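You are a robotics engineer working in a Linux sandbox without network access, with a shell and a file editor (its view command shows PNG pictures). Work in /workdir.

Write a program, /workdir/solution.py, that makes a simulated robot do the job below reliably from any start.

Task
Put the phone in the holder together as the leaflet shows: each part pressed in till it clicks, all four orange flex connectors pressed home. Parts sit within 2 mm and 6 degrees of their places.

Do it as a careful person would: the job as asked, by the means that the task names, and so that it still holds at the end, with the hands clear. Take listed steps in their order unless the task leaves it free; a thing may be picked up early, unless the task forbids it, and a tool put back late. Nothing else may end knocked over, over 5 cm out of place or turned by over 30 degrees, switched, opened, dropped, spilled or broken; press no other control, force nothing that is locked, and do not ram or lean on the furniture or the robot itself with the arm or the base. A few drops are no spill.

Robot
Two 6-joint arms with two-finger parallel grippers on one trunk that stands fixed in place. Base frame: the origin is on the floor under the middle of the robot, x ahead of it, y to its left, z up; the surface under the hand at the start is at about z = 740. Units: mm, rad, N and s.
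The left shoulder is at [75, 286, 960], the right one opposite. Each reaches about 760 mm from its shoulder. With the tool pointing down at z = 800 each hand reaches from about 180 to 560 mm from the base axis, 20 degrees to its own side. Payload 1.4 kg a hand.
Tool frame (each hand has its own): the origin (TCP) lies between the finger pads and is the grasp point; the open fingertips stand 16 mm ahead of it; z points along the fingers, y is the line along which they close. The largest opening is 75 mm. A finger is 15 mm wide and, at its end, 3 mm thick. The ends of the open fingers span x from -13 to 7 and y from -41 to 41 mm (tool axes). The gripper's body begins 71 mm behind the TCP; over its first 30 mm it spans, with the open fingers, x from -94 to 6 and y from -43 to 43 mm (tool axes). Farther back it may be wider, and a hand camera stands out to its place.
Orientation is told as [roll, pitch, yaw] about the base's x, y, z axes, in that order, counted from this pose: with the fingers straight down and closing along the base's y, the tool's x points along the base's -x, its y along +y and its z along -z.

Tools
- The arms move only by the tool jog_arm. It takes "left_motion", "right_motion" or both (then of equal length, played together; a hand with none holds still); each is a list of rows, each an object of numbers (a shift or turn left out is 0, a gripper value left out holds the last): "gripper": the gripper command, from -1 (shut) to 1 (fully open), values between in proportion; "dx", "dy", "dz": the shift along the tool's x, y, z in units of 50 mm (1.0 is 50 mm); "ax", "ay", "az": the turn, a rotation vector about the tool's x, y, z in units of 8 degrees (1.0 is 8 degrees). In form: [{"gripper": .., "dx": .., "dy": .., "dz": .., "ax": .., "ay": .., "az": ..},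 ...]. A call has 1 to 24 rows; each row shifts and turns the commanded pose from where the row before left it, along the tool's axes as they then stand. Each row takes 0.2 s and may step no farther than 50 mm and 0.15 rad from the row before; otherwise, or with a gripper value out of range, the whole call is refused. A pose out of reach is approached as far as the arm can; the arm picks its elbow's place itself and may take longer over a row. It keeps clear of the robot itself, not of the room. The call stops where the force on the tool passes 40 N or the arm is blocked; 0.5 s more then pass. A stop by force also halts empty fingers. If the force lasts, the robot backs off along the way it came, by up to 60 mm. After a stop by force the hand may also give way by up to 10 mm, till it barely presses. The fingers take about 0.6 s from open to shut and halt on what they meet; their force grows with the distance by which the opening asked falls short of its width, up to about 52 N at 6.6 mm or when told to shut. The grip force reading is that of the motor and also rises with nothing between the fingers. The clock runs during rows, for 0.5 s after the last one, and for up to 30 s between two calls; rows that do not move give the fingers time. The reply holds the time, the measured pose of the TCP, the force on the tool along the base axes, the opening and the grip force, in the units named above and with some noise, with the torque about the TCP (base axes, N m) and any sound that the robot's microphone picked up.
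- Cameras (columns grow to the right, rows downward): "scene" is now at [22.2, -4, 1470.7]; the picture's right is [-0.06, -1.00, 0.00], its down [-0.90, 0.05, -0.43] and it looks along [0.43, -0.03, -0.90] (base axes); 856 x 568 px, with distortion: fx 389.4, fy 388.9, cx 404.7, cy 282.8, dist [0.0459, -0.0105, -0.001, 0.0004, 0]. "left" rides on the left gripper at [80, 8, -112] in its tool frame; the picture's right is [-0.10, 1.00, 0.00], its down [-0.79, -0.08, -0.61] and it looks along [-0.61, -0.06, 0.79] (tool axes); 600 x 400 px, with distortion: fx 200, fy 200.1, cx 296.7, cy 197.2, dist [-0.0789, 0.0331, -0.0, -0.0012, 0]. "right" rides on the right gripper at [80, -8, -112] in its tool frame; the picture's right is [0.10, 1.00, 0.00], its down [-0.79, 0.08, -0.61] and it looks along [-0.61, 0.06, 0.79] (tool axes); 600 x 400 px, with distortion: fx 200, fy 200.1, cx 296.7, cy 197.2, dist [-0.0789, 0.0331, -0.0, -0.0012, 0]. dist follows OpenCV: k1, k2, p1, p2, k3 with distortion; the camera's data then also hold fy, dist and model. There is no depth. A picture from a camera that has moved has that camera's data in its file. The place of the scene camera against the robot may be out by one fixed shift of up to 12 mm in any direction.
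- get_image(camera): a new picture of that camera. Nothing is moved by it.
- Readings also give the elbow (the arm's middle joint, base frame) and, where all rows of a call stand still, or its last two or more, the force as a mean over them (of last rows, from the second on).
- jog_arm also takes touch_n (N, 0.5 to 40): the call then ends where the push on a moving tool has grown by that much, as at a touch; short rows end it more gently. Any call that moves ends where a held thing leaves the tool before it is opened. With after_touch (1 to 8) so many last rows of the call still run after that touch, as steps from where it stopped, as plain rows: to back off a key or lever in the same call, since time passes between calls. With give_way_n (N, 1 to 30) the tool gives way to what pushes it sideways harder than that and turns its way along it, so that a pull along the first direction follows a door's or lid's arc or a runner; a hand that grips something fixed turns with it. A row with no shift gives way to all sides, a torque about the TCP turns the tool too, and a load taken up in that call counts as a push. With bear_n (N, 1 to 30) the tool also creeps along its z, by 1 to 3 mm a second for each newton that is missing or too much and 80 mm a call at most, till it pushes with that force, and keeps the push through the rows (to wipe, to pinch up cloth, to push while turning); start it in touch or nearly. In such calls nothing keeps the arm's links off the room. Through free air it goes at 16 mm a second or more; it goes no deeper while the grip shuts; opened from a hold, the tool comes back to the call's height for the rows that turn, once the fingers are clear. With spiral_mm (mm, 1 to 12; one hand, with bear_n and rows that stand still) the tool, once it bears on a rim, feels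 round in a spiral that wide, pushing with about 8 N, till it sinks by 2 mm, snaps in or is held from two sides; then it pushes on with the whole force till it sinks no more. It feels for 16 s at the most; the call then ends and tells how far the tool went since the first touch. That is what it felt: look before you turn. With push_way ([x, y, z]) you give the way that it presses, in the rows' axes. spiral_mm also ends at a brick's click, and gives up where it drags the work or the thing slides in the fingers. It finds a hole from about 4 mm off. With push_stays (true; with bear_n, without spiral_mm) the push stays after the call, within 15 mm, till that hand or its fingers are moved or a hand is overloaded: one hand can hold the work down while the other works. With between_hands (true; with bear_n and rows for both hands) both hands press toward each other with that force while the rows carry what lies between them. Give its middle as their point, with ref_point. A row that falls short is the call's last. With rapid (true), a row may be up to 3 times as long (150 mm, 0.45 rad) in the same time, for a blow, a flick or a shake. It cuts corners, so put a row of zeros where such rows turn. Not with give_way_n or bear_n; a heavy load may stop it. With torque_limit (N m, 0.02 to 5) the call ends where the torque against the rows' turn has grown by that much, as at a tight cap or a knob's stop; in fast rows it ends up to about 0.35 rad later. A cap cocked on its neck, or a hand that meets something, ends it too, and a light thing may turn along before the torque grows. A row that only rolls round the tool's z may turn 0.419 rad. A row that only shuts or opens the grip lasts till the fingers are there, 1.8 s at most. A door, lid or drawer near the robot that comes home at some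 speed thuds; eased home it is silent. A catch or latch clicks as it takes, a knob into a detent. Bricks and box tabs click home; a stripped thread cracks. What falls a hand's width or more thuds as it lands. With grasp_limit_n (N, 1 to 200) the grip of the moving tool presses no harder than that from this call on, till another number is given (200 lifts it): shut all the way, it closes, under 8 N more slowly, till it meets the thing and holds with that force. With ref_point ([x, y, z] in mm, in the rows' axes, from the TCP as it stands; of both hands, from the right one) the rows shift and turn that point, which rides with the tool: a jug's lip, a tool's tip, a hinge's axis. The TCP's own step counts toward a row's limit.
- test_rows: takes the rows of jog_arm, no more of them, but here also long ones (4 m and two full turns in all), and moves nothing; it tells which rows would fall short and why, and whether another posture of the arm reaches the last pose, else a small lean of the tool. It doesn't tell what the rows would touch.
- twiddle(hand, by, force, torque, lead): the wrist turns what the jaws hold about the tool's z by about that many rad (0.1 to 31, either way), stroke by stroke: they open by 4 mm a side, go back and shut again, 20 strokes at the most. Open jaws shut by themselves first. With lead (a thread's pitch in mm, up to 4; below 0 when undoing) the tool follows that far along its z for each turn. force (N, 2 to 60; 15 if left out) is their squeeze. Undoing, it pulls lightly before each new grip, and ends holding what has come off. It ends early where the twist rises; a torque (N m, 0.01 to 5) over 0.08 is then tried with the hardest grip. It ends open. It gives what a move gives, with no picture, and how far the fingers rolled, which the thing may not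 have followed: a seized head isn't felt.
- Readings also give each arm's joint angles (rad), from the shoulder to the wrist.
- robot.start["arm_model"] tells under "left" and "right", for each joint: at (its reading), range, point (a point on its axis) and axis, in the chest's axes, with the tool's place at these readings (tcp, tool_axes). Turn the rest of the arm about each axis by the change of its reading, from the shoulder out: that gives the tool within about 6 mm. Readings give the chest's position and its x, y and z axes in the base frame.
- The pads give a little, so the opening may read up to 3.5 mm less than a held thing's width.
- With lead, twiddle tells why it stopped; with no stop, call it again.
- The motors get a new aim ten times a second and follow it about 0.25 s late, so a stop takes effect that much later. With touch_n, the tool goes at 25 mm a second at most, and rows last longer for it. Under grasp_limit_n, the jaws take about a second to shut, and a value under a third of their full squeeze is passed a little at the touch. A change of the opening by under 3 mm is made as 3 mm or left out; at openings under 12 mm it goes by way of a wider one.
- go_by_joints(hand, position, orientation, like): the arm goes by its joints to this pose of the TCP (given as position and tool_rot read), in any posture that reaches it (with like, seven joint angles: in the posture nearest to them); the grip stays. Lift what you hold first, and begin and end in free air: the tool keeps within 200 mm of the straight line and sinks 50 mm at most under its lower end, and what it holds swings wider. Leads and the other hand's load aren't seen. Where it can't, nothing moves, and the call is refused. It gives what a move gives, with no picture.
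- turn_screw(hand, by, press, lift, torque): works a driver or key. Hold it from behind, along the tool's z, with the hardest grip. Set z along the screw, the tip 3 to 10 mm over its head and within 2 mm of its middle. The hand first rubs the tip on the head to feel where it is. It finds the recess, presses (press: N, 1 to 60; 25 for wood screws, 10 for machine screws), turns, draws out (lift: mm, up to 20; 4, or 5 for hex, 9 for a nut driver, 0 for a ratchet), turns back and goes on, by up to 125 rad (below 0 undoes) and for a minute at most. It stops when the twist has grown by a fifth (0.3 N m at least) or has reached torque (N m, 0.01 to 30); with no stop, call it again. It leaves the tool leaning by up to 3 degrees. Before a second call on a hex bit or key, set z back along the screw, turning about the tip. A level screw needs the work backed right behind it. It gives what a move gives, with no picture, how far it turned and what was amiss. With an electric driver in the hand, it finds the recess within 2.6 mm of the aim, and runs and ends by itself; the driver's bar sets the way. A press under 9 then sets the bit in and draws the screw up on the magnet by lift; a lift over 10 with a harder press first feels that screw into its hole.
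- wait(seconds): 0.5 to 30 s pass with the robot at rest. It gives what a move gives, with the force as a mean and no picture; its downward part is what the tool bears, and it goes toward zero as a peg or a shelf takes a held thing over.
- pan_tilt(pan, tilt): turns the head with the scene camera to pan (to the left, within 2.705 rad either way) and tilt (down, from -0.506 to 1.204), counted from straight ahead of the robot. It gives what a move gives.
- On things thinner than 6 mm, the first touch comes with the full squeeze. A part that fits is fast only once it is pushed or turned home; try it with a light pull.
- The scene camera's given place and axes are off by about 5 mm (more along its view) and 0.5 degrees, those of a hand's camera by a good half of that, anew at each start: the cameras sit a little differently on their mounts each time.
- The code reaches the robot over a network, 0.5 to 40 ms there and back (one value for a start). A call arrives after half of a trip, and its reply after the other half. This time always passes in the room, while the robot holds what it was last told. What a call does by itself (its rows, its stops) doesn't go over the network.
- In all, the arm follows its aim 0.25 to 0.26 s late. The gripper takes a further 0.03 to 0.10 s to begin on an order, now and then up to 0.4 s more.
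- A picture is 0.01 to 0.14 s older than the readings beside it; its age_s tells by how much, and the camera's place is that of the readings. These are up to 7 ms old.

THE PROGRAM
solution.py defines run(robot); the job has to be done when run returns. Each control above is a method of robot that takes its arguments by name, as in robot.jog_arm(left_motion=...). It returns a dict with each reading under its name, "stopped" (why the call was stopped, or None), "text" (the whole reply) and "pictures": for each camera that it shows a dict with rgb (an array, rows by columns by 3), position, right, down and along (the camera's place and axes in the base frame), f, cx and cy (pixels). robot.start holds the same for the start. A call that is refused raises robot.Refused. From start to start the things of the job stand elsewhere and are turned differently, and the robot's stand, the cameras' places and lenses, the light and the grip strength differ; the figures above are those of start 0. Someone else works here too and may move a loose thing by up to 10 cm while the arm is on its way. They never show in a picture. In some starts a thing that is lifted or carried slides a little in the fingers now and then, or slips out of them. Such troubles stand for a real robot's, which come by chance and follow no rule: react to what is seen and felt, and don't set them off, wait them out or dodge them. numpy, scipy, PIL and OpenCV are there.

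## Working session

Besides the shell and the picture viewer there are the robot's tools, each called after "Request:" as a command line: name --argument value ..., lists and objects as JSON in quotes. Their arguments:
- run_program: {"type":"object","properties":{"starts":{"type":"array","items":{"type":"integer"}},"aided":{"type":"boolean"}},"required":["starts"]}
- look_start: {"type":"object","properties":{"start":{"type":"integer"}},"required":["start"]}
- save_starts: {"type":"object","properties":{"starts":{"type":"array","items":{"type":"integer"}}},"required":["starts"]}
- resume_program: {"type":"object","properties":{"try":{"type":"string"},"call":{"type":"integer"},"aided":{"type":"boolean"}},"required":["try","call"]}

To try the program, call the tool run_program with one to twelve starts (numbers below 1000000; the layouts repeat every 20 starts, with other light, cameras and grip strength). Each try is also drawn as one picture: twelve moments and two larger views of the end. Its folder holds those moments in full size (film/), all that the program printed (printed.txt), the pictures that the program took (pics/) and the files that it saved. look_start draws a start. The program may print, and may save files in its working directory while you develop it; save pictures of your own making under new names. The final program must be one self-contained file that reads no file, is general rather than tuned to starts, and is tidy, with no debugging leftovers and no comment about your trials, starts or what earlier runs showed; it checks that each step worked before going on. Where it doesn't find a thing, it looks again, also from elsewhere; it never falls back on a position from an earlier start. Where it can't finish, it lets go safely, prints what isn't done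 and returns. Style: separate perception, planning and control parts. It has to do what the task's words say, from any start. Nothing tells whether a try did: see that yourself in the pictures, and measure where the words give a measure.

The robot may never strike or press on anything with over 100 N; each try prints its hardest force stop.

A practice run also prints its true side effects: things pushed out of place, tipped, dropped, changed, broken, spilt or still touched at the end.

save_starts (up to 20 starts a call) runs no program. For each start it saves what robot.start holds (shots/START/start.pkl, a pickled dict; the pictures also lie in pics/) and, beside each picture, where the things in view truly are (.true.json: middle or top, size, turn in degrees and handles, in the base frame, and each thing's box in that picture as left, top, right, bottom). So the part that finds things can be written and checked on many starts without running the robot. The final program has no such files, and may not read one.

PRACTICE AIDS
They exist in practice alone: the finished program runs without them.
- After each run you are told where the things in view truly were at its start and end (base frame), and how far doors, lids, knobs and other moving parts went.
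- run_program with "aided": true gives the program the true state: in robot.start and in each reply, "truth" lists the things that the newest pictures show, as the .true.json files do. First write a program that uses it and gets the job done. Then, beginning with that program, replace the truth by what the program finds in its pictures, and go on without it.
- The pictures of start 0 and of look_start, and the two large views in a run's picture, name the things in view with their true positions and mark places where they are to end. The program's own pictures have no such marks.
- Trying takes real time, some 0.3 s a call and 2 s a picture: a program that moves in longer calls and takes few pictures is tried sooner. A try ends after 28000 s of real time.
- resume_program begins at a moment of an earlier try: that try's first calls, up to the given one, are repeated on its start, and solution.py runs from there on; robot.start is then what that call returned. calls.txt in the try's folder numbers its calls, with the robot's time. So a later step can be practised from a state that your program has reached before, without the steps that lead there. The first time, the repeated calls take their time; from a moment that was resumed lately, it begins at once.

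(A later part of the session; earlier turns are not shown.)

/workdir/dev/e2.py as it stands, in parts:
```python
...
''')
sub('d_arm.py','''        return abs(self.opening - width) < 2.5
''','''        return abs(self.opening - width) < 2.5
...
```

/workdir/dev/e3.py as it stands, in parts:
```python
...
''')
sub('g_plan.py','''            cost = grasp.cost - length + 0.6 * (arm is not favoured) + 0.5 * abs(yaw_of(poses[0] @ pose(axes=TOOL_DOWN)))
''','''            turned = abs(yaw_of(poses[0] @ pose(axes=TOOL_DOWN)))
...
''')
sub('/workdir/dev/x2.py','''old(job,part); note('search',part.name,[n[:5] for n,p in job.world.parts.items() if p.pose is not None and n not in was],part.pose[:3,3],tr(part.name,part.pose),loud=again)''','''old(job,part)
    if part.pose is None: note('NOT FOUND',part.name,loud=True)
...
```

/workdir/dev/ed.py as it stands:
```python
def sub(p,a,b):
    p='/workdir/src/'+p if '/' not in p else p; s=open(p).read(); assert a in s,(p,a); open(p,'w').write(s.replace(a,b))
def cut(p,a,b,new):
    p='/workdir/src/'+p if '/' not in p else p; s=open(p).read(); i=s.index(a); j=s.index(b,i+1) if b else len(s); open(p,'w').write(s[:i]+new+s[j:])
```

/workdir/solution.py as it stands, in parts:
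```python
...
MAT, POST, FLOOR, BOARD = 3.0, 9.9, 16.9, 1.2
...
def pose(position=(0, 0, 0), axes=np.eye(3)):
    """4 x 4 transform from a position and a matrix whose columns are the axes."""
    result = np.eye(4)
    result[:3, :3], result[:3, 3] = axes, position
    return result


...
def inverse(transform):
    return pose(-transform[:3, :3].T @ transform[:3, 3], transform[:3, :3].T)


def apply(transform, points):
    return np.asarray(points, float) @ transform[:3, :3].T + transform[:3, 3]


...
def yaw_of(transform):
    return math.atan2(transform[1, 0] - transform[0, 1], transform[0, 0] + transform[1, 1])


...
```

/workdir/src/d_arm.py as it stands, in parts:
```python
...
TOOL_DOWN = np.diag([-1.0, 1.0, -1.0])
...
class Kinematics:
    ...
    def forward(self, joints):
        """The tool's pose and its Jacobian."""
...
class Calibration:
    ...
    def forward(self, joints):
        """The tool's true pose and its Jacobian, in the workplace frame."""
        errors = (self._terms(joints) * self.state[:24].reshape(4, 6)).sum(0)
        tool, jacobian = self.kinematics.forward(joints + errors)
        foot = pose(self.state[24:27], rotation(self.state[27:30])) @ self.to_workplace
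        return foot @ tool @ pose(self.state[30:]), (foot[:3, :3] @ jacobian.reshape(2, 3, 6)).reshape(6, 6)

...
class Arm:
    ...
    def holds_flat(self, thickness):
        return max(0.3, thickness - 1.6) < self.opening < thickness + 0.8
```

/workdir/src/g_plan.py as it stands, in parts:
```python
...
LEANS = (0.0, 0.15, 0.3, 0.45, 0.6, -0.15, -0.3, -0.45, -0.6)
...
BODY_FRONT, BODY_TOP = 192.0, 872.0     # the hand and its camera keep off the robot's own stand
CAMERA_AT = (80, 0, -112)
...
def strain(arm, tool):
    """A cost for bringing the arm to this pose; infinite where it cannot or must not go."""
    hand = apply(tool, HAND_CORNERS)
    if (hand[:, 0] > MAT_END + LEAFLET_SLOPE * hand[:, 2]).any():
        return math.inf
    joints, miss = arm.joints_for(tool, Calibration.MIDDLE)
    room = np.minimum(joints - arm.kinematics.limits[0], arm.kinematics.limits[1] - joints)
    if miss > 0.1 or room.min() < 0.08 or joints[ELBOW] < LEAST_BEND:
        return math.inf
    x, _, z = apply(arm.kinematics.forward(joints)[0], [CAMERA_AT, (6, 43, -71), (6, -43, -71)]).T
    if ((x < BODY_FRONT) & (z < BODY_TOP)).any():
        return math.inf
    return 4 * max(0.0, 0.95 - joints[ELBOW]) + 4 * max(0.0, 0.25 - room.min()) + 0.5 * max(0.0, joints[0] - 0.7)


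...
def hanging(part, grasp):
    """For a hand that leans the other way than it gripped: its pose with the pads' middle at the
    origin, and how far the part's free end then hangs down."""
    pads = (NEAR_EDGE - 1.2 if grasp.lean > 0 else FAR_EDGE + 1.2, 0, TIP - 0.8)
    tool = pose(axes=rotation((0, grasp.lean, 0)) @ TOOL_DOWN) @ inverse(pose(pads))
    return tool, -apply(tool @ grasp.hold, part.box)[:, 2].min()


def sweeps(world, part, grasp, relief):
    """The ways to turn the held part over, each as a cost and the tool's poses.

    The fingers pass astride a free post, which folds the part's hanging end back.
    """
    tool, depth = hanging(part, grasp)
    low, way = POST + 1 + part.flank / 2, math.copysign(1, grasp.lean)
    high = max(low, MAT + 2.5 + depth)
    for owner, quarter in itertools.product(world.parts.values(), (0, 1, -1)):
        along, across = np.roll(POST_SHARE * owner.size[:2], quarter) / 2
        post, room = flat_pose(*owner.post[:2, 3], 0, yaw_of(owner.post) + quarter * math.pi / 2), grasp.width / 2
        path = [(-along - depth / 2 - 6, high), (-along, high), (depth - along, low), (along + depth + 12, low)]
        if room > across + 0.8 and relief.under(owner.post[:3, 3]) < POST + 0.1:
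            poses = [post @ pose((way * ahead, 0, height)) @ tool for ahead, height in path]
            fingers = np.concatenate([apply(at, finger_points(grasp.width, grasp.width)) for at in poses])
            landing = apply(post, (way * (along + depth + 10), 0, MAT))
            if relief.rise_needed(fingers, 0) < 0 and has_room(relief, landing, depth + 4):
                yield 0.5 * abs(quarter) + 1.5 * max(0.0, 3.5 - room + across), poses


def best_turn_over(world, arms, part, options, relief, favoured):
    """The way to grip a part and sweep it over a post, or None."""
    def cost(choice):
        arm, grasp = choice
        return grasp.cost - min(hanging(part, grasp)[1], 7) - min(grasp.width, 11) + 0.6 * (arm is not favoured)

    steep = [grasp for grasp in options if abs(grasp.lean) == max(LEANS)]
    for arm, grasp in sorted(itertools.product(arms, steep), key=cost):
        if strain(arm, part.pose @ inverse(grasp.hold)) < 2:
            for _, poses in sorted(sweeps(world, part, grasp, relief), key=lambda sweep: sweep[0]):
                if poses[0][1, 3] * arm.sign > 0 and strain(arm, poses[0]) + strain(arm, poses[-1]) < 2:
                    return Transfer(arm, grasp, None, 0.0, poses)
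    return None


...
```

```bash
cd /workdir; cat src/f_find.py; cat dev/x2.py; cat dev/x5.py
```

```text
# ---------------------------------------------------------------------------
# Perception: finding the workplace and the parts
# ---------------------------------------------------------------------------

SHADE = 0.3             # how much it counts where a picture is only darker than its drawing
CONVINCING = 0.45       # the share of a difference that a part must explain to leave no doubt
FOUND = 0.35            # the same for a part to be found at a new place
PRESENT = 0.25          # the same for a part where it is expected
MARKED = 0.28           # how strongly the marks on a part's top show at the least
LEANING = 0.06          # a part tilted by more than this does not lie level
LARGE = 40              # parts whose length and width add up to more are not mistaken for others
RIDE_UP = 0.7           # shutting fingers lift a part a little
UNDERLAY = Body(Mesh([block("mat", 0, 0, 200, 200, -1, -1)]), pose())

Sighting = namedtuple("Sighting", "gain part view point yaws")
Claim = namedtuple("Claim", "gain share part pose")


def from_above(bodies, marked, half, scale, yaw=0.0):
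    """Top view of bodies turned by yaw: x along its rows and y along its columns, scale mm a pixel."""
    lens = Lens(5000 / scale, half[::-1], (2 * half[1] + 1, 2 * half[0] + 1), 0)
    camera = flat_pose(0, 0, 5000, -yaw) @ pose(axes=np.array([[0, 1, 0], [1, 0, 0], [0, 0, -1.0]]))
    return draw(lens, camera, (0, 0, *lens.size), bodies, marked)


def flattened(view, layers, region, scale, height):
    """Layers of a view as they lie on a level plane, and the points of that plane."""
    x0, x1, y0, y1 = region
    points = np.dstack(np.meshgrid(np.arange(x0, x1, scale), np.arange(y0, y1, scale), [height], indexing="ij"))
    pixels = np.float32(view.pixels(points).clip(-9, 9999))
    sigma = 0.4 * scale * view.lens.f / (view.camera[2, 3] - height)
    return [cv2.remap(smooth(layer, sigma), pixels, None, cv2.INTER_LINEAR) for layer in layers], points


def find_workplace(world, picture):
    """The workplace frame in the robot's base frame, from a scene picture; None if it is not seen."""
    view, scale = View(*straighten(picture), camera_of(picture)), 4.0
    (image,), points = flattened(view, [view.image], (-50, 1000, -800, 800), scale, TABLE + MAT)

    def match(yaw):
        template = tones(from_above([world.fixed], [], (40, 86), scale, yaw)[..., :3])
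        _, score, _, (column, row) = cv2.minMaxLoc(cv2.matchTemplate(tones(image), template, cv2.TM_CCOEFF_NORMED))
        return score, yaw, points[row + 40, column + 86]

    rough = max(map(match, np.radians(np.arange(-40, 41, 4))), key=lambda found: found[0])[1]
    score, yaw, point = max(map(match, rough + np.radians(np.arange(-2, 2.1, 0.5))), key=lambda found: found[0])
    return flat_pose(*point[:2], TABLE, yaw) if score > 0.4 else None


def even_out(view, bodies):
    """Give the view a copy of its picture without shade and colour cast, and its usable pixels."""
    usable = view.clear_of_fingers(2) * view.over(*WORKPLACE)
    drawing = smooth(draw(view.lens, view.camera, view.whole, bodies, overlay=view.fingers)[..., :3], view.lens.blur)
    ratio = np.log((np.maximum(smooth(view.image, 0.8), 0) + 4) / (drawing + 4))
    hue = ratio - ratio.mean(2, keepdims=True)
    hue -= np.median(hue[usable > 0], 0) if usable.any() else 0
    plain = cv2.erode(usable * np.exp(-(hue ** 2).sum(2) / 0.03), np.ones((3, 3), np.uint8))[..., None]
    sums = sum(share * smooth(np.dstack([ratio * plain, plain]), span) for span, share in ((7, 1), (25, 0.1)))
    light = np.exp(sums[..., :3] / (sums[..., 3:] + 1e-9))
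    view.even, view.usable = tones(view.image / light), usable


def mismatch(seen, drawn, shade=1.0):
    """Squared difference of two pictures; with shade below 1 it counts less where seen is darker."""
    difference = seen - drawn
    darker = np.minimum(difference.mean(2), 0)
    return (difference ** 2).sum(2) - 3 * (1 - shade) * darker ** 2


def top_views(part, scale, blur):
    """A part seen from above in all its turns: for each, the turn, its tones and its cover."""
    radius, period = np.linalg.norm(part.size[:2]) / 2, 2 * math.pi / part.turns
    half, body = math.ceil(radius / scale) + 1, Body(Mesh(SHAPES[part.name], 0.85), part.stance)
    count = 1 if part.round else math.ceil(period / min(0.4, 2 * scale / radius))
    for yaw in np.linspace(0, period, count, endpoint=False):
        top = smooth(from_above([UNDERLAY], [body], (half, half), scale, yaw), blur)
        yield yaw, tones(top[..., :3]), top[..., 3] / 255


def peaks(scores, radius, most):
    """The highest scores of a map that lie a radius apart, each with its cell."""
    for _ in range(most):
        _, score, _, (column, row) = cv2.minMaxLoc(scores)
        if score > 1000:
            yield score, (row, column)
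        cv2.circle(scores, (column, row), radius, 0, -1)


def strangeness(view, bodies, region, scale):
    """A view laid flat on a region: its tones, how they differ from the bodies', their weight, the points."""
    strange = mismatch(view.even, view.drawn(view.whole, bodies)[0], SHADE)
    (image, change, weight), points = flattened(view, [view.even, strange, view.usable], region, scale, 9.0)
    return image, change, weight * (np.linalg.norm(points - view.camera[:3, 3], axis=2) < 330) * scale ** 2, points


def likenesses(view, bodies, part, region, most):
    """The places of a region where a view shows something most like the part lying level."""
    scale = max(0.9, np.linalg.norm(part.size[:2]) / 26)
    image, change, weight, points = strangeness(view, bodies, region, scale)
    yaws, tops, covers = zip(*top_views(part, scale, 0.4 + 0.9 * view.lens.blur / scale))
    plain, half = tops[0][0, 0], len(tops[0]) // 2
    change = np.minimum(change, 1.3 * mismatch(tops[0], plain).max())
    layers = np.dstack([2 * (image - plain), change - mismatch(image, plain), -np.ones_like(weight)])
    shape = [fft.next_fast_len(count + 2 * half, True) for count in weight.shape]
    spectra, gains = fft.rfft2(np.moveaxis(layers, 2, 0) * weight, shape), []
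    for top, cover in zip(tops, covers):
        kernels = np.moveaxis(np.dstack([top - plain, np.ones_like(cover), mismatch(top, plain)]), 2, 0) * cover
        gain = fft.irfft2((spectra * fft.rfft2(kernels[:, ::-1, ::-1], shape)).sum(0), shape)
        gains.append(gain[half:half + weight.shape[0], half:half + weight.shape[1]])
    turns = np.argmax(gains, 0)
    return [Sighting(gain, part, view, points[cell], [yaws[turns[cell]]])
            for gain, cell in peaks(np.max(gains, 0), half, most)]


def oddities(view, bodies, part, region, most):
    """The places of a region where a view shows anything unknown of about the part's size."""
    _, change, weight, points = strangeness(view, bodies, region, 1.0)
    size, period = np.linalg.norm(part.size[:2]), 2 * math.pi / part.turns
    yaws = [0.0] if part.round else np.arange(0, period - 0.1, math.pi / 6)
    return [Sighting(gain, part, view, points[cell], yaws)
            for gain, cell in peaks(smooth(np.minimum(change, 5000) * weight, size / 4) * 10, round(size), most)]


def evidence(world, part, at, views):
    """How much a part at this pose explains in the views: the gain, and its share of all there is."""
    others, before, after = world.bodies(part), 0.0, 0.0
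    darkest = -20 if part.small else -20 - 40 * tilt_of(at)     # a leaning part may face away from the light
    for view in views:
        window = view.window(apply(at, part.box), 4)
        if window:
            seen, usable = crop(view.even, window), crop(view.usable, window)
            drawn, cover = view.drawn(window, others, world.bodies_of(part, at))
            near = usable * (smooth(cover, 1.5) > 0.05)
            dulling = view.drawn(window, others, world.bodies_of(part, at, dull=True))[0] - drawn
            for change, low, high in ((dulling, -0.6, 1.1), (np.dstack([cover] * 3), darkest, 30)):
                weighed = change * usable[..., None]
                drawn += change * np.clip(((seen - drawn) * weighed).sum() / ((change * weighed).sum() + 3), low, high)
            before += (near * mismatch(seen, view.drawn(window, others)[0], SHADE)).sum()
            after += (near * mismatch(seen, drawn, 1 - (1 - SHADE) * (1 - cover))).sum()
    return before - after, (before - after) / (before + 10000)


def resting(relief, part, at):
    """The pose in which a part comes to rest when it is let down from this one."""
    level, points = flat_pose(*at[:2, 3], 0, yaw_of(at)), apply(at, part.underside)
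    heights = relief.under(points)
    if np.ptp(heights) < 0.1:
        return raised(level, heights.max())
    arms = np.c_[np.ones(len(points)), points[:, :2] - level[:2, 3]]
    height, along, across = optimize.linprog([1, 0, 0], -arms, -heights, bounds=[(0, None), (-1, 1), (-1, 1)]).x
    return nudged(level, np.r_[0, 0, height, unit((across, -along, 0)) * math.atan(math.hypot(along, across))])


def can_rest(relief, part, at):
    """Whether the part would stay at this pose or at one very near it."""
    rests = (resting(relief, part, shifted(at, (x, y, 0))) for x, y in [(0, 0)] + corners(0.7, 0.7))
    return any(abs(rest[2, 3] - at[2, 3]) < 1.2 and rest[:3, 2] @ at[:3, 2] > 0.97 for rest in rests)


def ways_to_lie(relief, part, eye, point, yaw):
    """The poses, level or leaning, in which a part may lie whose top is seen at point from eye."""
    def seen_at(height):
        spot = eye + (point - eye) * (height + part.flank - eye[2]) / (point[2] - eye[2])
        return flat_pose(*spot[:2], height, yaw)

    ways = {}
    for height in np.arange(0.0, 27.0):
        rest = resting(relief, part, seen_at(height))
        leaning = tilt_of(rest) > LEANING
        miss = abs(rest[2, 3] - height)
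        if miss < 2.5:
            key = "leaning" if leaning else round(rest[2, 3] / 2.5)
            ways[key] = min(ways.get(key, (9,)), (miss, height, rest if leaning else seen_at(rest[2, 3])))
    for height in (MAT, POST):
        if (np.abs(relief.under(apply(seen_at(height), part.underside)) - height) < 0.1).mean() > 0.4:
            ways.setdefault(round(height / 2.5), (0, height, seen_at(height)))
    return [way[2] for way in ways.values()]


def refined(world, part, relief, at, views):
    """A part's pose fitted to the views in its own plane; if it leans, that follows its supports."""
    at = fit_part(world, part, at, views, FLAT, (2, 2, 0.2))
    if tilt_of(at) > LEANING and part.size[:2].min() > 12:
        return fit_part(world, part, at, views, np.eye(6), (2, 2, 1.5, 0.12, 0.12, 0.2))
    for _ in range(2 * (tilt_of(at) > LEANING)):
        rest = resting(relief, part, at)
        if tilt_of(rest) > LEANING:
            at = fit_part(world, part, rest, views, FLAT, (2, 2, 0.2), (0.0,))
    return at


def settle(world, part, relief, views, eye, point, yaws):
    """The pose that explains the views best for a part seen at point, with its evidence."""
    best = Claim(0.0, 0.0, part, None)
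    for way in (way for yaw in yaws for way in ways_to_lie(relief, part, eye, point, yaw)):
        at = refined(world, part, relief, way, views)
        gain, share = evidence(world, part, at, views)
        gain *= 1 if can_rest(relief, part, at) else 0.85
        if gain > best.gain:
            best = Claim(gain, share, part, at)
    return best


def claims(world, sightings, views):
    """The poses that the views bear out, among those that the sightings suggest."""
    relief, tried = Relief(world.bodies()) if sightings else None, []
    for sighting in sorted(sightings, key=lambda sighting: -sighting.gain):
        gain, part, view, point, yaws = sighting
        near = [s for s in tried if np.linalg.norm(s.point - point) < max(7, s.part.size[:2].min() / 2)]
        if sum(s.part is part for s in near) < 2 and all(gain > 0.25 * s.gain for s in near):
            tried.append(sighting)
            claim = settle(world, part, relief, views, view.camera[:3, 3], point, yaws)
            if claim.share > FOUND and not part.ruled_out(claim.pose):
                yield claim


def clash(one, other):
    """Whether two claims cannot both be true."""
    return one.part is other.part or any(
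        (np.abs(apply(inverse(a.pose) @ b.pose, (0, 0, 0)))[:2] < a.part.size[:2] / 2 + 2).all()
        for a, b in ((one, other), (other, one)))


def best_together(options):
    """The claims that can all be true and together explain the most."""
    if not options:
        return []
    pairs = np.eye(len(options))
    rules = [pairs[i] + pairs[k] for i, k in itertools.combinations(range(len(options)), 2)
             if clash(options[i], options[k])]
    chosen = optimize.milp([-claim.gain for claim in options], integrality=1, bounds=(0, 1),
                           constraints=(np.array([*pairs, *rules]), 0, 1)).x
    return [claim for claim, share in zip(options, chosen) if share > 0.5]


def find_parts(world, parts, views, region, thorough=True):
    """Look for these parts in the views: the large ones, the small ones, then whatever is left over."""
    for limit, spot in ((LARGE, likenesses), (0, likenesses), (0, oddities))[:2 + thorough]:
        missing = [part for part in parts if part.pose is None and part.size[:2].sum() > limit]
        most, bodies = min(len(missing) + 1, 6 if spot is likenesses else 3), world.bodies()
        sightings = [s for part in missing for view in views for s in spot(view, bodies, part, region, most)]
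        for claim in best_together(list(claims(world, sightings, views))):
            claim.part.pose, claim.part.views = claim.pose, list(views)


def survey(world, part, views, region):
    """Look for a part in a region; on a mat, for all that belong there, whatever was known of them."""
    wanted = [other for other in world.parts.values() if not other.done
              and (other is part or region == mat_region(math.copysign(1, other.post[1, 3])))]
    known = {other: other.pose for other in wanted
             if other.pose is not None and evidence(world, other, other.pose, views)[1] >= 0}
    for other in wanted:
        other.surveyed = True
        if other not in known or other.size[:2].sum() <= LARGE:
            other.pose = None
    find_parts(world, wanted, views, region)
    for other, at in known.items():
        rivals = [Claim(0, 0, rival, rival.pose) for rival in wanted if rival.pose is not None]
        if not any(clash(Claim(0, 0, other, at), rival) for rival in rivals):
            other.pose = at
    if part.pose is None and part.may_have_tumbled:
        part.upside_down = not part.upside_down
        find_parts(world, [part], views, region)
        part.upside_down ^= part.pose is None


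def confirm(world, part, view):
    """Find a part anew in a close view, near where it is thought to be; else its place is unknown.

    A part that a search has found a second time at the same place is taken to be there.
    """
    top, relief = apply(part.pose, (0, 0, part.flank)), Relief(world.bodies(part))
< truncated lines 273-278 >
...iews = at, views
    elif not any(np.linalg.norm(top[:2] - spot) < 4 for spot in part.doubted):
        part.doubted.append(top[:2])
        part.lose(at[:2, 3] if part.over_seat else None)


def best_fit(world, part, guesses, view):
    """The pose that explains a view best, among those fitted from each of the guesses on."""
    fits = [fit_part(world, part, guess, [view]) for guess in guesses]
    return max(fits, key=lambda at: evidence(world, part, at, [view])[0])


def marks_shown(world, part, views):
    """How strongly the views show the marks of a part's top: near 1 in full, near 0 on its underside.

    What runs along whole rows or columns of its face is left out; blurred edges would mislead.
    """
    xs, ys = (np.linspace(0.7 - size / 2, size / 2 - 0.7, round(2.5 * size)) for size in part.size[:2])
    face, shown, full = apply(part.pose, np.dstack(np.meshgrid(xs, ys, [part.flank]))), 0.0, 1e-6
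    for view in views:
        window = view.window(apply(part.pose, part.box), 5)
        if window:
            top, underside = (view.drawn(window, world.bodies(part), [Body(part.mesh, part.pose @ stance)])[0]
                              for stance in (pose(), part.turned))
            seen, marks = (cv2.remap(layer.mean(2), np.float32(view.pixels(face) - window[:2]), None, cv2.INTER_LINEAR)
                           for layer in (view.seen(window), top - underside))
            marks = marks - marks.mean(0) - marks.mean(1)[:, None] + marks.mean()
            shown, full = shown + (seen * marks).sum(), full + (marks ** 2).sum()
    return shown / full


def in_hand(world, part, tool, hold, view):
    """A held part's pose in the tool frame, as a view shows it between the fingers."""
    across = hold[1, :3] * (1, 1, 0)
    basis = np.array([np.r_[np.cross(across, UP), 0, 0, 0], np.r_[UP, 0, 0, 0], np.r_[0, 0, 0, across]])
    at = fit_part(world, part, raised(tool @ hold, RIDE_UP), [view], basis, (0.45, 0.5, 0.06))
    return pose((inverse(tool) @ at)[:3, 3], hold[:3, :3])


def keep_track(world, view, target):
    """Forget the loose parts that a view shows to be gone, and look in it for those not known."""
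    loose = [part for part in world.parts.values() if not part.done]
    for part in loose:
        if part is not target and part.pose is not None and in_plain_sight(view, part):
            if evidence(world, part, part.pose, [view])[1] < 0:
                part.lose()
    side = math.copysign(1, view.camera[1, 3])
    find_parts(world, [part for part in loose if part.pose is None and part.surveyed], [view], mat_region(side), False)


def in_plain_sight(view, part):
    columns, rows = np.int32(view.pixels(apply(part.pose, part.box))).T
    inside = ((columns >= 0) & (columns < view.lens.size[0]) & (rows >= 0) & (rows < view.lens.size[1])).all()
    near = np.linalg.norm(part.pose[:3, 3] - view.camera[:3, 3]) < 240
    return inside and near and view.usable[rows, columns].all()


def mat_region(side):
    return (-185, 100, 108, 375) if side > 0 else (-185, 100, -375, -108)


def flap_angle(world, flap, view):
    """How far a connector stands open in a view."""
    sweep = [(x, y, z) for x in (-flap.width / 2, flap.width / 2) for y in (-7, FLAP_LENGTH) for z in (0, FLAP_LENGTH)]
    window = view.window(apply(flap.hinge, sweep), 4)

    def misfit(angle):
        flap.angle = angle
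        drawn = view.drawn(window, world.bodies())[0]
        return (compare(view.seen(window), drawn, crop(view.valid, window), 6)[0] ** 2).sum()
    return min(np.arange(0, 2.3, 0.15), key=misfit)


def frame_rim(margin):
    rim = outline(*(np.repeat(FRAME_HALF + margin, 2) * (-1, 1, -1, 1)), 9.5)
    return np.c_[rim, np.full(len(rim), FRAME_TOP)]


def frame_shifts(world, view):
    """How far the phone's frame lies off its place by each stop of the holder.

    The view is matched to the phone alone, and then to all but the phone.
    """
    cameras = []
    for inside, margin in ((1, 0.0), (0, 4.0)):
        mask = np.full_like(view.valid, 1 - inside)
        cv2.fillConvexPoly(mask, np.int32(view.pixels(frame_rim(margin)).clip(-9999, 9999)), inside)
        piece = View(view.lens, view.image, view.valid * mask, view.camera, view.fingers)
        track(piece, world.bodies(), np.diag((15 / LEVER) ** 2), (4, 2, 1))
        cameras.append(piece.camera)
    return apply(cameras[1] @ inverse(cameras[0]), BY_STOPS) - BY_STOPS


def rides_on_stop(shifts):
    return shifts[:, 2].max() > 3.5
import pickle, time
LOG=[]; PICS=[]; EV=[]
LAYOUTS=[(376,0),(526,100),(376,100),(476,-50),(426,100),(376,150),(426,50),(376,-50),(476,0),(476,100),(476,50)]
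def f1(a,n=1):
    if isinstance(a,(np.ndarray,float,np.floating)): return str(np.round(np.asarray(a,float),n).tolist()).replace(', ',' ').replace('.0 ',' ').replace('-0 ','0 ').replace('.0]',']')
    return str(a)
class Spy:
    def __init__(s,r):
        s.r=r; s.start=r.start; s.Refused=r.Refused; s.truth={t['name']:t for t in r.start.get('truth',[])}; s.clock=s.tilt=0; s.fresh=set(); s.origin=(0,0); s.out=open('notes.txt','w')
    def __getattr__(s,n):
        def call(**kw):
            out=getattr(s.r,n)(**kw)
            if n=='get_image':
                s.pic=out['pictures'][kw['camera']]; s.fresh={t['name'] for t in out.get('truth') or []}
                for t in out.get('truth') or []: s.truth[t['name']]=t
                if kw['camera']=='scene' and s.truth and s.origin==(0,0): s.origin=max(LAYOUTS,key=lambda o:sum(np.hypot(t['centre'][0]-o[0]-p[0],t['centre'][1]-o[1]-p[1])<4 for t in s.truth.values() for p in POSTS.values()))
            for t in out.get('truth') or []:
                if t['name']=='phone frame' and abs(t['tilt']-s.tilt)>0.5: s.tilt=t['tilt']; note('FRAME',t['centre'],t['tilt'],loud=True)
            s.clock=out.get('clock',s.clock)
            LOG.append((n,kw,{k:v for k,v in out.items() if k not in('pictures','text')}))
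            if n!='get_image':
                extra=[l for l in out['text'].split('\n') if not l.startswith(('clock','left_','right_','chest','head','truth','left joints','right joints','heard','stops so far'))]
                if extra: note('>>',' | '.join(extra)[:200],loud=True)
                if out.get('heard') and 'snap' not in str(out['heard']): note('HEARD',out['heard'],loud=True)
            return out
        return call
def note(tag,*a,loud=False):
    line=' '.join([f'{SPY.clock:.0f} c{len(LOG)} p{len(PICS)-1}',tag,*map(f1,a)]); SPY.out.write(line+'\n'); SPY.out.flush()
    if loud: print(line[:160])
def tr(name,at=None):
    if name not in SPY.fresh: return 'T?'
    t=SPY.truth[name]; c=np.array(t['centre'],float)-(*SPY.origin,740)
    if at is None: return f"T {c[0]:.0f} {c[1]:.0f} {c[2]:.0f} y{t.get('yaw',-90)+90} t{t.get('tilt')} {t.get('now','')}"
    p=JOB.world.parts[name]; e=c-apply(at,(0,0,p.size[2]/2))
    return f"T{f1(e)} y{57.3*wrapped(math.radians(t['yaw']+90)-yaw_of(at),2*math.pi/min(p.turns,4)):.0f} t{t['tilt']}/{57.3*tilt_of(at):.0f}"
def wrap(owner,name):
    def deco(f):
        old=getattr(owner,name) if owner else globals()[name]
        new=lambda *a,**k: f(old,*a,**k)
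        setattr(owner,name,new) if owner else globals().__setitem__(name,new)
    return deco
@wrap(Calibration,'learn')
def _(old,cal,slope,surprise,noise):
    SPY.surprise=surprise; old(cal,slope,surprise,noise)
@wrap(Job,'look')
def _(old,job,arm,held=(),view=None):
    v=old(job,arm,held,view); W=job.world; v.surprise=SPY.surprise; held=[h for h in held if len(h)==8]
    PICS.append(dict(call=len(LOG),side=arm.side,pic=SPY.pic,camera=v.camera,mount=arm.mount,opening=v.opening,blur=arm.blur,joints=arm.joints,surprise=v.surprise,parts={n:p.pose for n,p in W.parts.items()},flaps={n:c.angle for n,c in W.connectors.items()},truth={n:SPY.truth[n] for n in SPY.fresh},tag=TAG[:],hold=HOLD[0] if len(held) else None))
    if len(held): note('held',v.surprise*LEVER,tr(TAG[1],arm.tool@HOLD[0]))
    elif np.abs(v.surprise*LEVER).max()>4 and TAG[0]!='cal': note('surprise',v.surprise*LEVER)
    return v
TAG=['cal','']; HOLD=[None]
@wrap(Job,'calibrate')
def _(old,job,arm):
    h=old(job,arm); note('touch',arm.side,h,arm.force,twist_between(arm.given_mount,arm.mount)*LEVER,arm.blur)
@wrap(Job,'search')
def _(old,job,part):
    TAG[:]='search',part.name; was={n for n,p in job.world.parts.items() if p.pose is not None}; again=part.surveyed
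    old(job,part)
    if part.pose is None: note('NOT FOUND',part.name,loud=True)
    else: note('search',part.name,[n[:5] for n,p in job.world.parts.items() if p.pose is not None and n not in was],part.pose[:3,3],part.upside_down,tr(part.name,part.pose),loud=again)
@wrap(None,'marks_shown')
def _(old,world,part,views):
    m=old(world,part,views); note('MARKS',part.name,f'{m:.2f}',[f'{old(world,part,[v]):.2f}' for v in views],tr(part.name,part.pose),loud=True); return m
@wrap(Job,'lay_down')
def _(old,job,arm,part):
    note('LAY DOWN',part.name,arm.opening,loud=True); old(job,arm,part)
@wrap(Job,'turn_over')
def _(old,job,arm,part,hold,poses):
    note('SWING',part.name,arm.side,tip_of(poses[0]),tip_of(poses[-1]),57*yaw_of(poses[0]@pose(axes=TOOL_DOWN)),poses[0][:3,2],loud=True); n=len(LOG)
    try: old(job,arm,part,hold,poses)
    finally:
        for c,k,o in LOG[n:]:
            if c!='get_image':
                t=[t for t in o.get('truth') or [] if t['name']==part.name]
                note('  sw',len(k[arm.side+'_motion']),np.array(o[arm.side+'_position']),np.array(o[arm.side+'_force']),o[arm.side+'_gripper_width'],t and (t[0]['centre'],t[0]['tilt']))
@wrap(None,'confirm')
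def _(old,world,part,view):
    before=part.pose; old(world,part,view)
    if part.pose is None: note('GONE',part.name,tr(part.name,before),loud=True)
    elif part.pose is before: note('TRUSTED',part.name,tr(part.name,before),loud=True)
    else: note('hover',part.name[:8],part.pose[:3,3],twist_between(before,part.pose)[[0,1,2,5]]*(1,1,1,57),f'{evidence(world,part,part.pose,[view])[1]:.2f}',tr(part.name,part.pose))
@wrap(Job,'transfer')
def _(old,job,part):
    TAG[:]='hover',part.name; old(job,part)
@wrap(Job,'pick_up')
def _(old,job,arm,part,grasp,lightly):
    n=len(LOG); h=HOLD[0]=old(job,arm,part,grasp,lightly); R=grasp.hold
    note('grip',arm.side[0],(h-R)[:3,3],arm.opening,grasp.width,'lean',float(np.arcsin(R[0,2])),'yaw',57*yaw_of(arm.tool@pose(axes=TOOL_DOWN)),'n',len(LOG)-n); TAG[0]='held'; return h
@wrap(Job,'observe')
def _(old,job,arm,part,*expected):
    TAG[0]='put'; old(job,arm,part,*expected); expected=expected[0]; ref=part.seat if np.linalg.norm((expected-part.seat)[:2,3])<10 else expected
    d=lambda at:np.r_[(at-ref)[:2,3],57.3*wrapped(yaw_of(at)-yaw_of(ref),2*math.pi/part.turns)]
    PICS[-1]['expected']=expected
    if part.pose is None: note('NOT THERE',part.name,d(expected),tr(part.name,ref),loud=True)
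    else: note('put',part.name[:8],d(expected),d(part.pose),f'{evidence(job.world,part,part.pose,part.views)[1]:.2f}',tr(part.name,ref),len(part.views),loud=ref is not expected and off_seat(part)>1)
@wrap(Job,'press')
def _(old,job,arm,gap,sway=0):
    n=len(LOG); z=tip_of(arm.tool); old(job,arm,gap,sway); r=arm.latched
    if r and TAG[1] in JOB.world.parts:
        p=JOB.world.parts[TAG[1]]
        for t in LOG[-1][2].get('truth') or []:
            if t['name']==TAG[1]: FINAL[TAG[1]]=(np.zeros(3),57.3*wrapped(math.radians(t['yaw']+90),2*math.pi/min(4,p.turns)),t['tilt']-2)
    note('press',TAG[1][:8],r,arm.force,z,tip_of(arm.tool)-z,arm.side[0],f'{tilt_of(arm.tool@pose(axes=TOOL_DOWN)):.2f}','n',len(LOG)-n,loud=sway and (not r or any(len(c[1].get(arm.side+'_motion',()))>8 for c in LOG[n:]))); return r
@wrap(Job,'drag')
def _(old,job,part):
    n=len(LOG); old(job,part); note('drag',part.name,len(LOG)-n,loud=True)
@wrap(Job,'plug_in')
def _(old,job,flap):
    TAG[:]='flap',flap.name; old(job,flap)
    if flap.base and SPY.truth:
        job.park(job.active); SPY.pan_tilt(pan=0,tilt=0.54); SPY.get_image(camera='scene'); report()
def report():
    for n,p in JOB.world.parts.items():
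        if n in SPY.fresh and p.done:
            t=SPY.truth[n]; e=np.array(t['centre'],float)-(*SPY.origin,740)-apply(p.seat,(0,0,p.size[2]/2)); y=57.3*wrapped(math.radians(t['yaw']+90),2*math.pi/min(4,p.turns))
            FINAL[n]=(e,y,t['tilt'])
FINAL={}
@wrap(None,'flap_angle')
def _(old,world,flap,view):
    a=old(world,flap,view); note('flap',flap.name[:8],float(a),tr(flap.name),loud=a>0.2); return a
@wrap(None,'frame_shifts')
def _(old,world,view):
    s=old(world,view); t=SPY.truth.get('phone frame') if 'phone frame' in SPY.fresh else None
    if s[:,2].max()>2.4: note('SHIFTS',s[:,2].round(),s[:,:2].mean(0),t and (t['centre'],t['tilt'],t['yaw']),loud=True)
    return s
@wrap(Job,'back_off')
def _(old,job):
    import sys
    if sys.exc_info()[1]: note('TROUBLE',sys.exc_info()[1],loud=True)
    old(job)
_init=Job.__init__
def init(job,robot):
    global JOB; JOB=job; _init(job,robot)
Job.__init__=init
_run=run
def run(robot):
    global SPY; SPY=Spy(robot); t=time.time()
    try:
        _run(SPY)
        SPY.get_image(camera='scene'); W=JOB.world; report()
        if SPY.truth: note('FINAL unseen',[n[:5] for n in W.parts if n not in FINAL],*[f'{n[:5]} {f1(e)} y{y:.0f} t{t}' for n,(e,y,t) in FINAL.items() if np.abs(e).max()>1.3 or abs(y)>2.5 or t>1],loud=True)
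        print('done',sum(p.done for p in W.parts.values()),sum(c.done for c in W.connectors.values()),'clock',round(SPY.clock),'calls',len(LOG),'pics',len(PICS),'real',round(time.time()-t),'cpu',round(time.process_time()))
    finally:
        LOG.append(('origin',{},{'origin':SPY.origin})); pickle.dump((LOG,PICS),open('log.pkl','wb'))
def assemble(job):
    job.get_bearings()
    x=job.robot.origin
    names={(376,0):["tin shield","light sensor"],(526,100):["main camera","brass shield"],(476,-50):["loudspeaker","selfie camera"],(376,100):["earphone jack","copper shield"]}.get(x,["earpiece","port board"])
    for name in names:
        part=job.world.parts[name]
        try:
            if part.pose is None: job.search(part)
            part.grips.append(pose()); part.upside_down=True; part.sweeps=0
            for i in range(14):
                try:
                    if part.pose is None:
                        job.search(part)
                        if part.pose is None: break
                    elif part.side_in_doubt and part.sweeps: job.check_side(part)
                    elif part.upside_down or not part.sweeps:
                        keep=part.turned; part.upside_down=True
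                        if not part.sweeps: part.turned=pose()
                        try: job.transfer(part)
                        finally:
                            part.turned=keep
                            if not part.sweeps: part.upside_down=False
                    else: break
                except Trouble: job.back_off()
                if part.sweeps>3: break
        except Trouble: job.back_off()
Job.assemble=assemble
```

```bash
cd /workdir; cat dev/ed.py; cat dev/t7.py; cat dev/t6.py | head -40; cp -r src /tmp/src_v26
```

```text
def sub(p,a,b):
    p='/workdir/src/'+p if '/' not in p else p; s=open(p).read(); assert a in s,(p,a); open(p,'w').write(s.replace(a,b))
def cut(p,a,b,new):
    p='/workdir/src/'+p if '/' not in p else p; s=open(p).read(); i=s.index(a); j=s.index(b,i+1) if b else len(s); open(p,'w').write(s[:i]+new+s[j:])
from lib import *
allp=[]
for f in sorted(glob.glob('/workdir/runs/0[2-4]*/log.pkl')):
    try: LOG,PICS=pickle.load(open(f,'rb'))
    except Exception as e: continue
    notes=open(f.replace('log.pkl','notes.txt')).read() if os.path.exists(f.replace('log.pkl','notes.txt')) else ''
    bad={int(l.split()[1][1:])-1 for l in notes.split('\n') if "robot's body" in l and '>>' in l}
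    for i,(c,k,o) in enumerate(LOG):
        if c!='jog_arm': continue
        s='left' if 'left_motion' in k else 'right'
        T=pose(o[s+'_position'],Rotation.from_euler('xyz',o[s+'_tool_rot']).as_matrix()@TOOL_DOWN)
        cam=apply(T,(80,0,-112)); j=o[s+'_joint angles']
        if i in bad: print(f.split('/')[-2],i,s,'cam',rnd(cam),'tcp',rnd(T[:3,3]),rnd(o[s+'_tool_rot'],2),rnd(j,2),o['stopped'] is not None)
        else: allp.append((*cam,j[3],j[4],o[s+'_tool_rot'][1],o[s+'_tool_rot'][2]))
A=np.array(allp); np.save('/tmp/camp.npy',A); print(len(A))
for y0 in range(0,450,50):
    m=(np.abs(A[:,1])>=y0)&(np.abs(A[:,1])<y0+50)
    print(y0,[ (z0,rnd(A[m&(A[:,2]>=z0)&(A[:,2]<z0+15),0].min()) if (m&(A[:,2]>=z0)&(A[:,2]<z0+15)).any() else None) for z0 in range(810,930,15)])
print('elbow max',np.sort(A[:,3])[-10:])
from lib import *
import time
LOG,PICS=loadrun('041_start417'); P=PICS[14]; W=world_of(P)
for name in ('tin shield','selfie camera','earpiece','main camera','loudspeaker','vibration motor','port board'):
    p=W.parts[name]; p.pose=flat_pose(-90,0,0,0.2); p.upside_down=True
    rel=Relief(W.bodies(p)); opts=[g for g in grasps(p,p.pose,rel) if abs(g.lean)==0.6]
    opts.sort(key=lambda g:g.cost-min(hanging(p,g)[1],7)-min(g.width,11))
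    for g in opts[:2]:
        t=time.time(); S=sorted(sweeps(W,p,g,rel),key=lambda s:s[0]); print(name,g.lean,g.width,rnd(hanging(p,g)[1]),len(S),rnd(time.time()-t,2))
        if S:
            c,poses=S[0]; print('  ',rnd(c),[rnd(tip_of(t)) for t in poses],rnd(poses[0][:3,2],2),'low',rnd(sorted(apply(poses[0]@g.hold,p.box).tolist(),key=lambda c:c[2])[:2]), rnd(57*tilt_of(poses[0]@g.hold)))
    p.upside_down=False; p.pose=None
```

```bash
cd /workdir; cat > /tmp/e1.py <<'EOF'
import sys; sys.path.insert(0,'/workdir/dev')
from ed import *
sub('g_plan.py',"low, way = POST + 1 + part.flank / 2,","low, way = POST - 0.5 + part.flank / 2,")
cut('g_plan.py','    def cost(choice):\n        arm, grasp = choice','    for arm, grasp in sorted(itertools.product(arms, steep), key=cost):','''    def cost(choice):
        arm, grasp = choice
        turned = abs(yaw_of(part.pose @ inverse(grasp.hold) @ pose(axes=TOOL_DOWN)))
        return (grasp.cost - min(hanging(part, grasp)[1], 7) - min(grasp.width, 11) + 3 * max(0.0, turned - 1.8)
                + 0.6 * (arm is not favoured) + 2 * (part.pose[1, 3] * arm.sign < -60))

    wide = min(9.0, part.size[:2].max()) - 0.1
    steep = [grasp for grasp in options if abs(grasp.lean) == max(LEANS) and grasp.width > wide]
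''')
sub('d_arm.py',"max(0.3, thickness - 1.6) < self.opening","max(0.3, thickness - 1.3) < self.opening")
sub('g_plan.py','''    x, _, z = apply(arm.kinematics.forward(joints)[0], [CAMERA_AT, (6, 43, -71), (6, -43, -71)]).T
    if ((x < BODY_FRONT) & (z < BODY_TOP)).any():
''','''    x, _, z = apply(arm.kinematics.forward(joints)[0], [CAMERA_AT, (6, 43, -71), (6, -43, -71)]).T
    if ((x < BODY_FRONT + (0.5, 0, 0) * (BODY_TOP - z)) & (z < BODY_TOP)).any():
''')
EOF
python /tmp/e1.py; ./mk.sh dev/x2.py; grep -n "BODY" solution.py; awk 'length>120' src/*.py
```

```text
1549:BODY_FRONT, BODY_TOP = 192.0, 872.0     # the hand and its camera keep off the robot's own stand
1589:    if ((x < BODY_FRONT + (0.5, 0, 0) * (BODY_TOP - z)) & (z < BODY_TOP)).any():
```

```bash
cd /workdir; cat > /tmp/e1.py <<'EOF'
import sys; sys.path.insert(0,'/workdir/dev')
from ed import *
sub('g_plan.py','''    if ((x < BODY_FRONT + (0.5, 0, 0) * (BODY_TOP - z)) & (z < BODY_TOP)).any():
''','''    front = BODY_FRONT + (BODY_TOP - z) * (0.5, 0, 0)       # the lower the camera, the more room it needs
    if ((x < front) & (z < BODY_TOP)).any():
''')
EOF
python /tmp/e1.py; ./mk.sh dev/x2.py; awk 'length>120' src/*.py
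```

```text
(no output)
```

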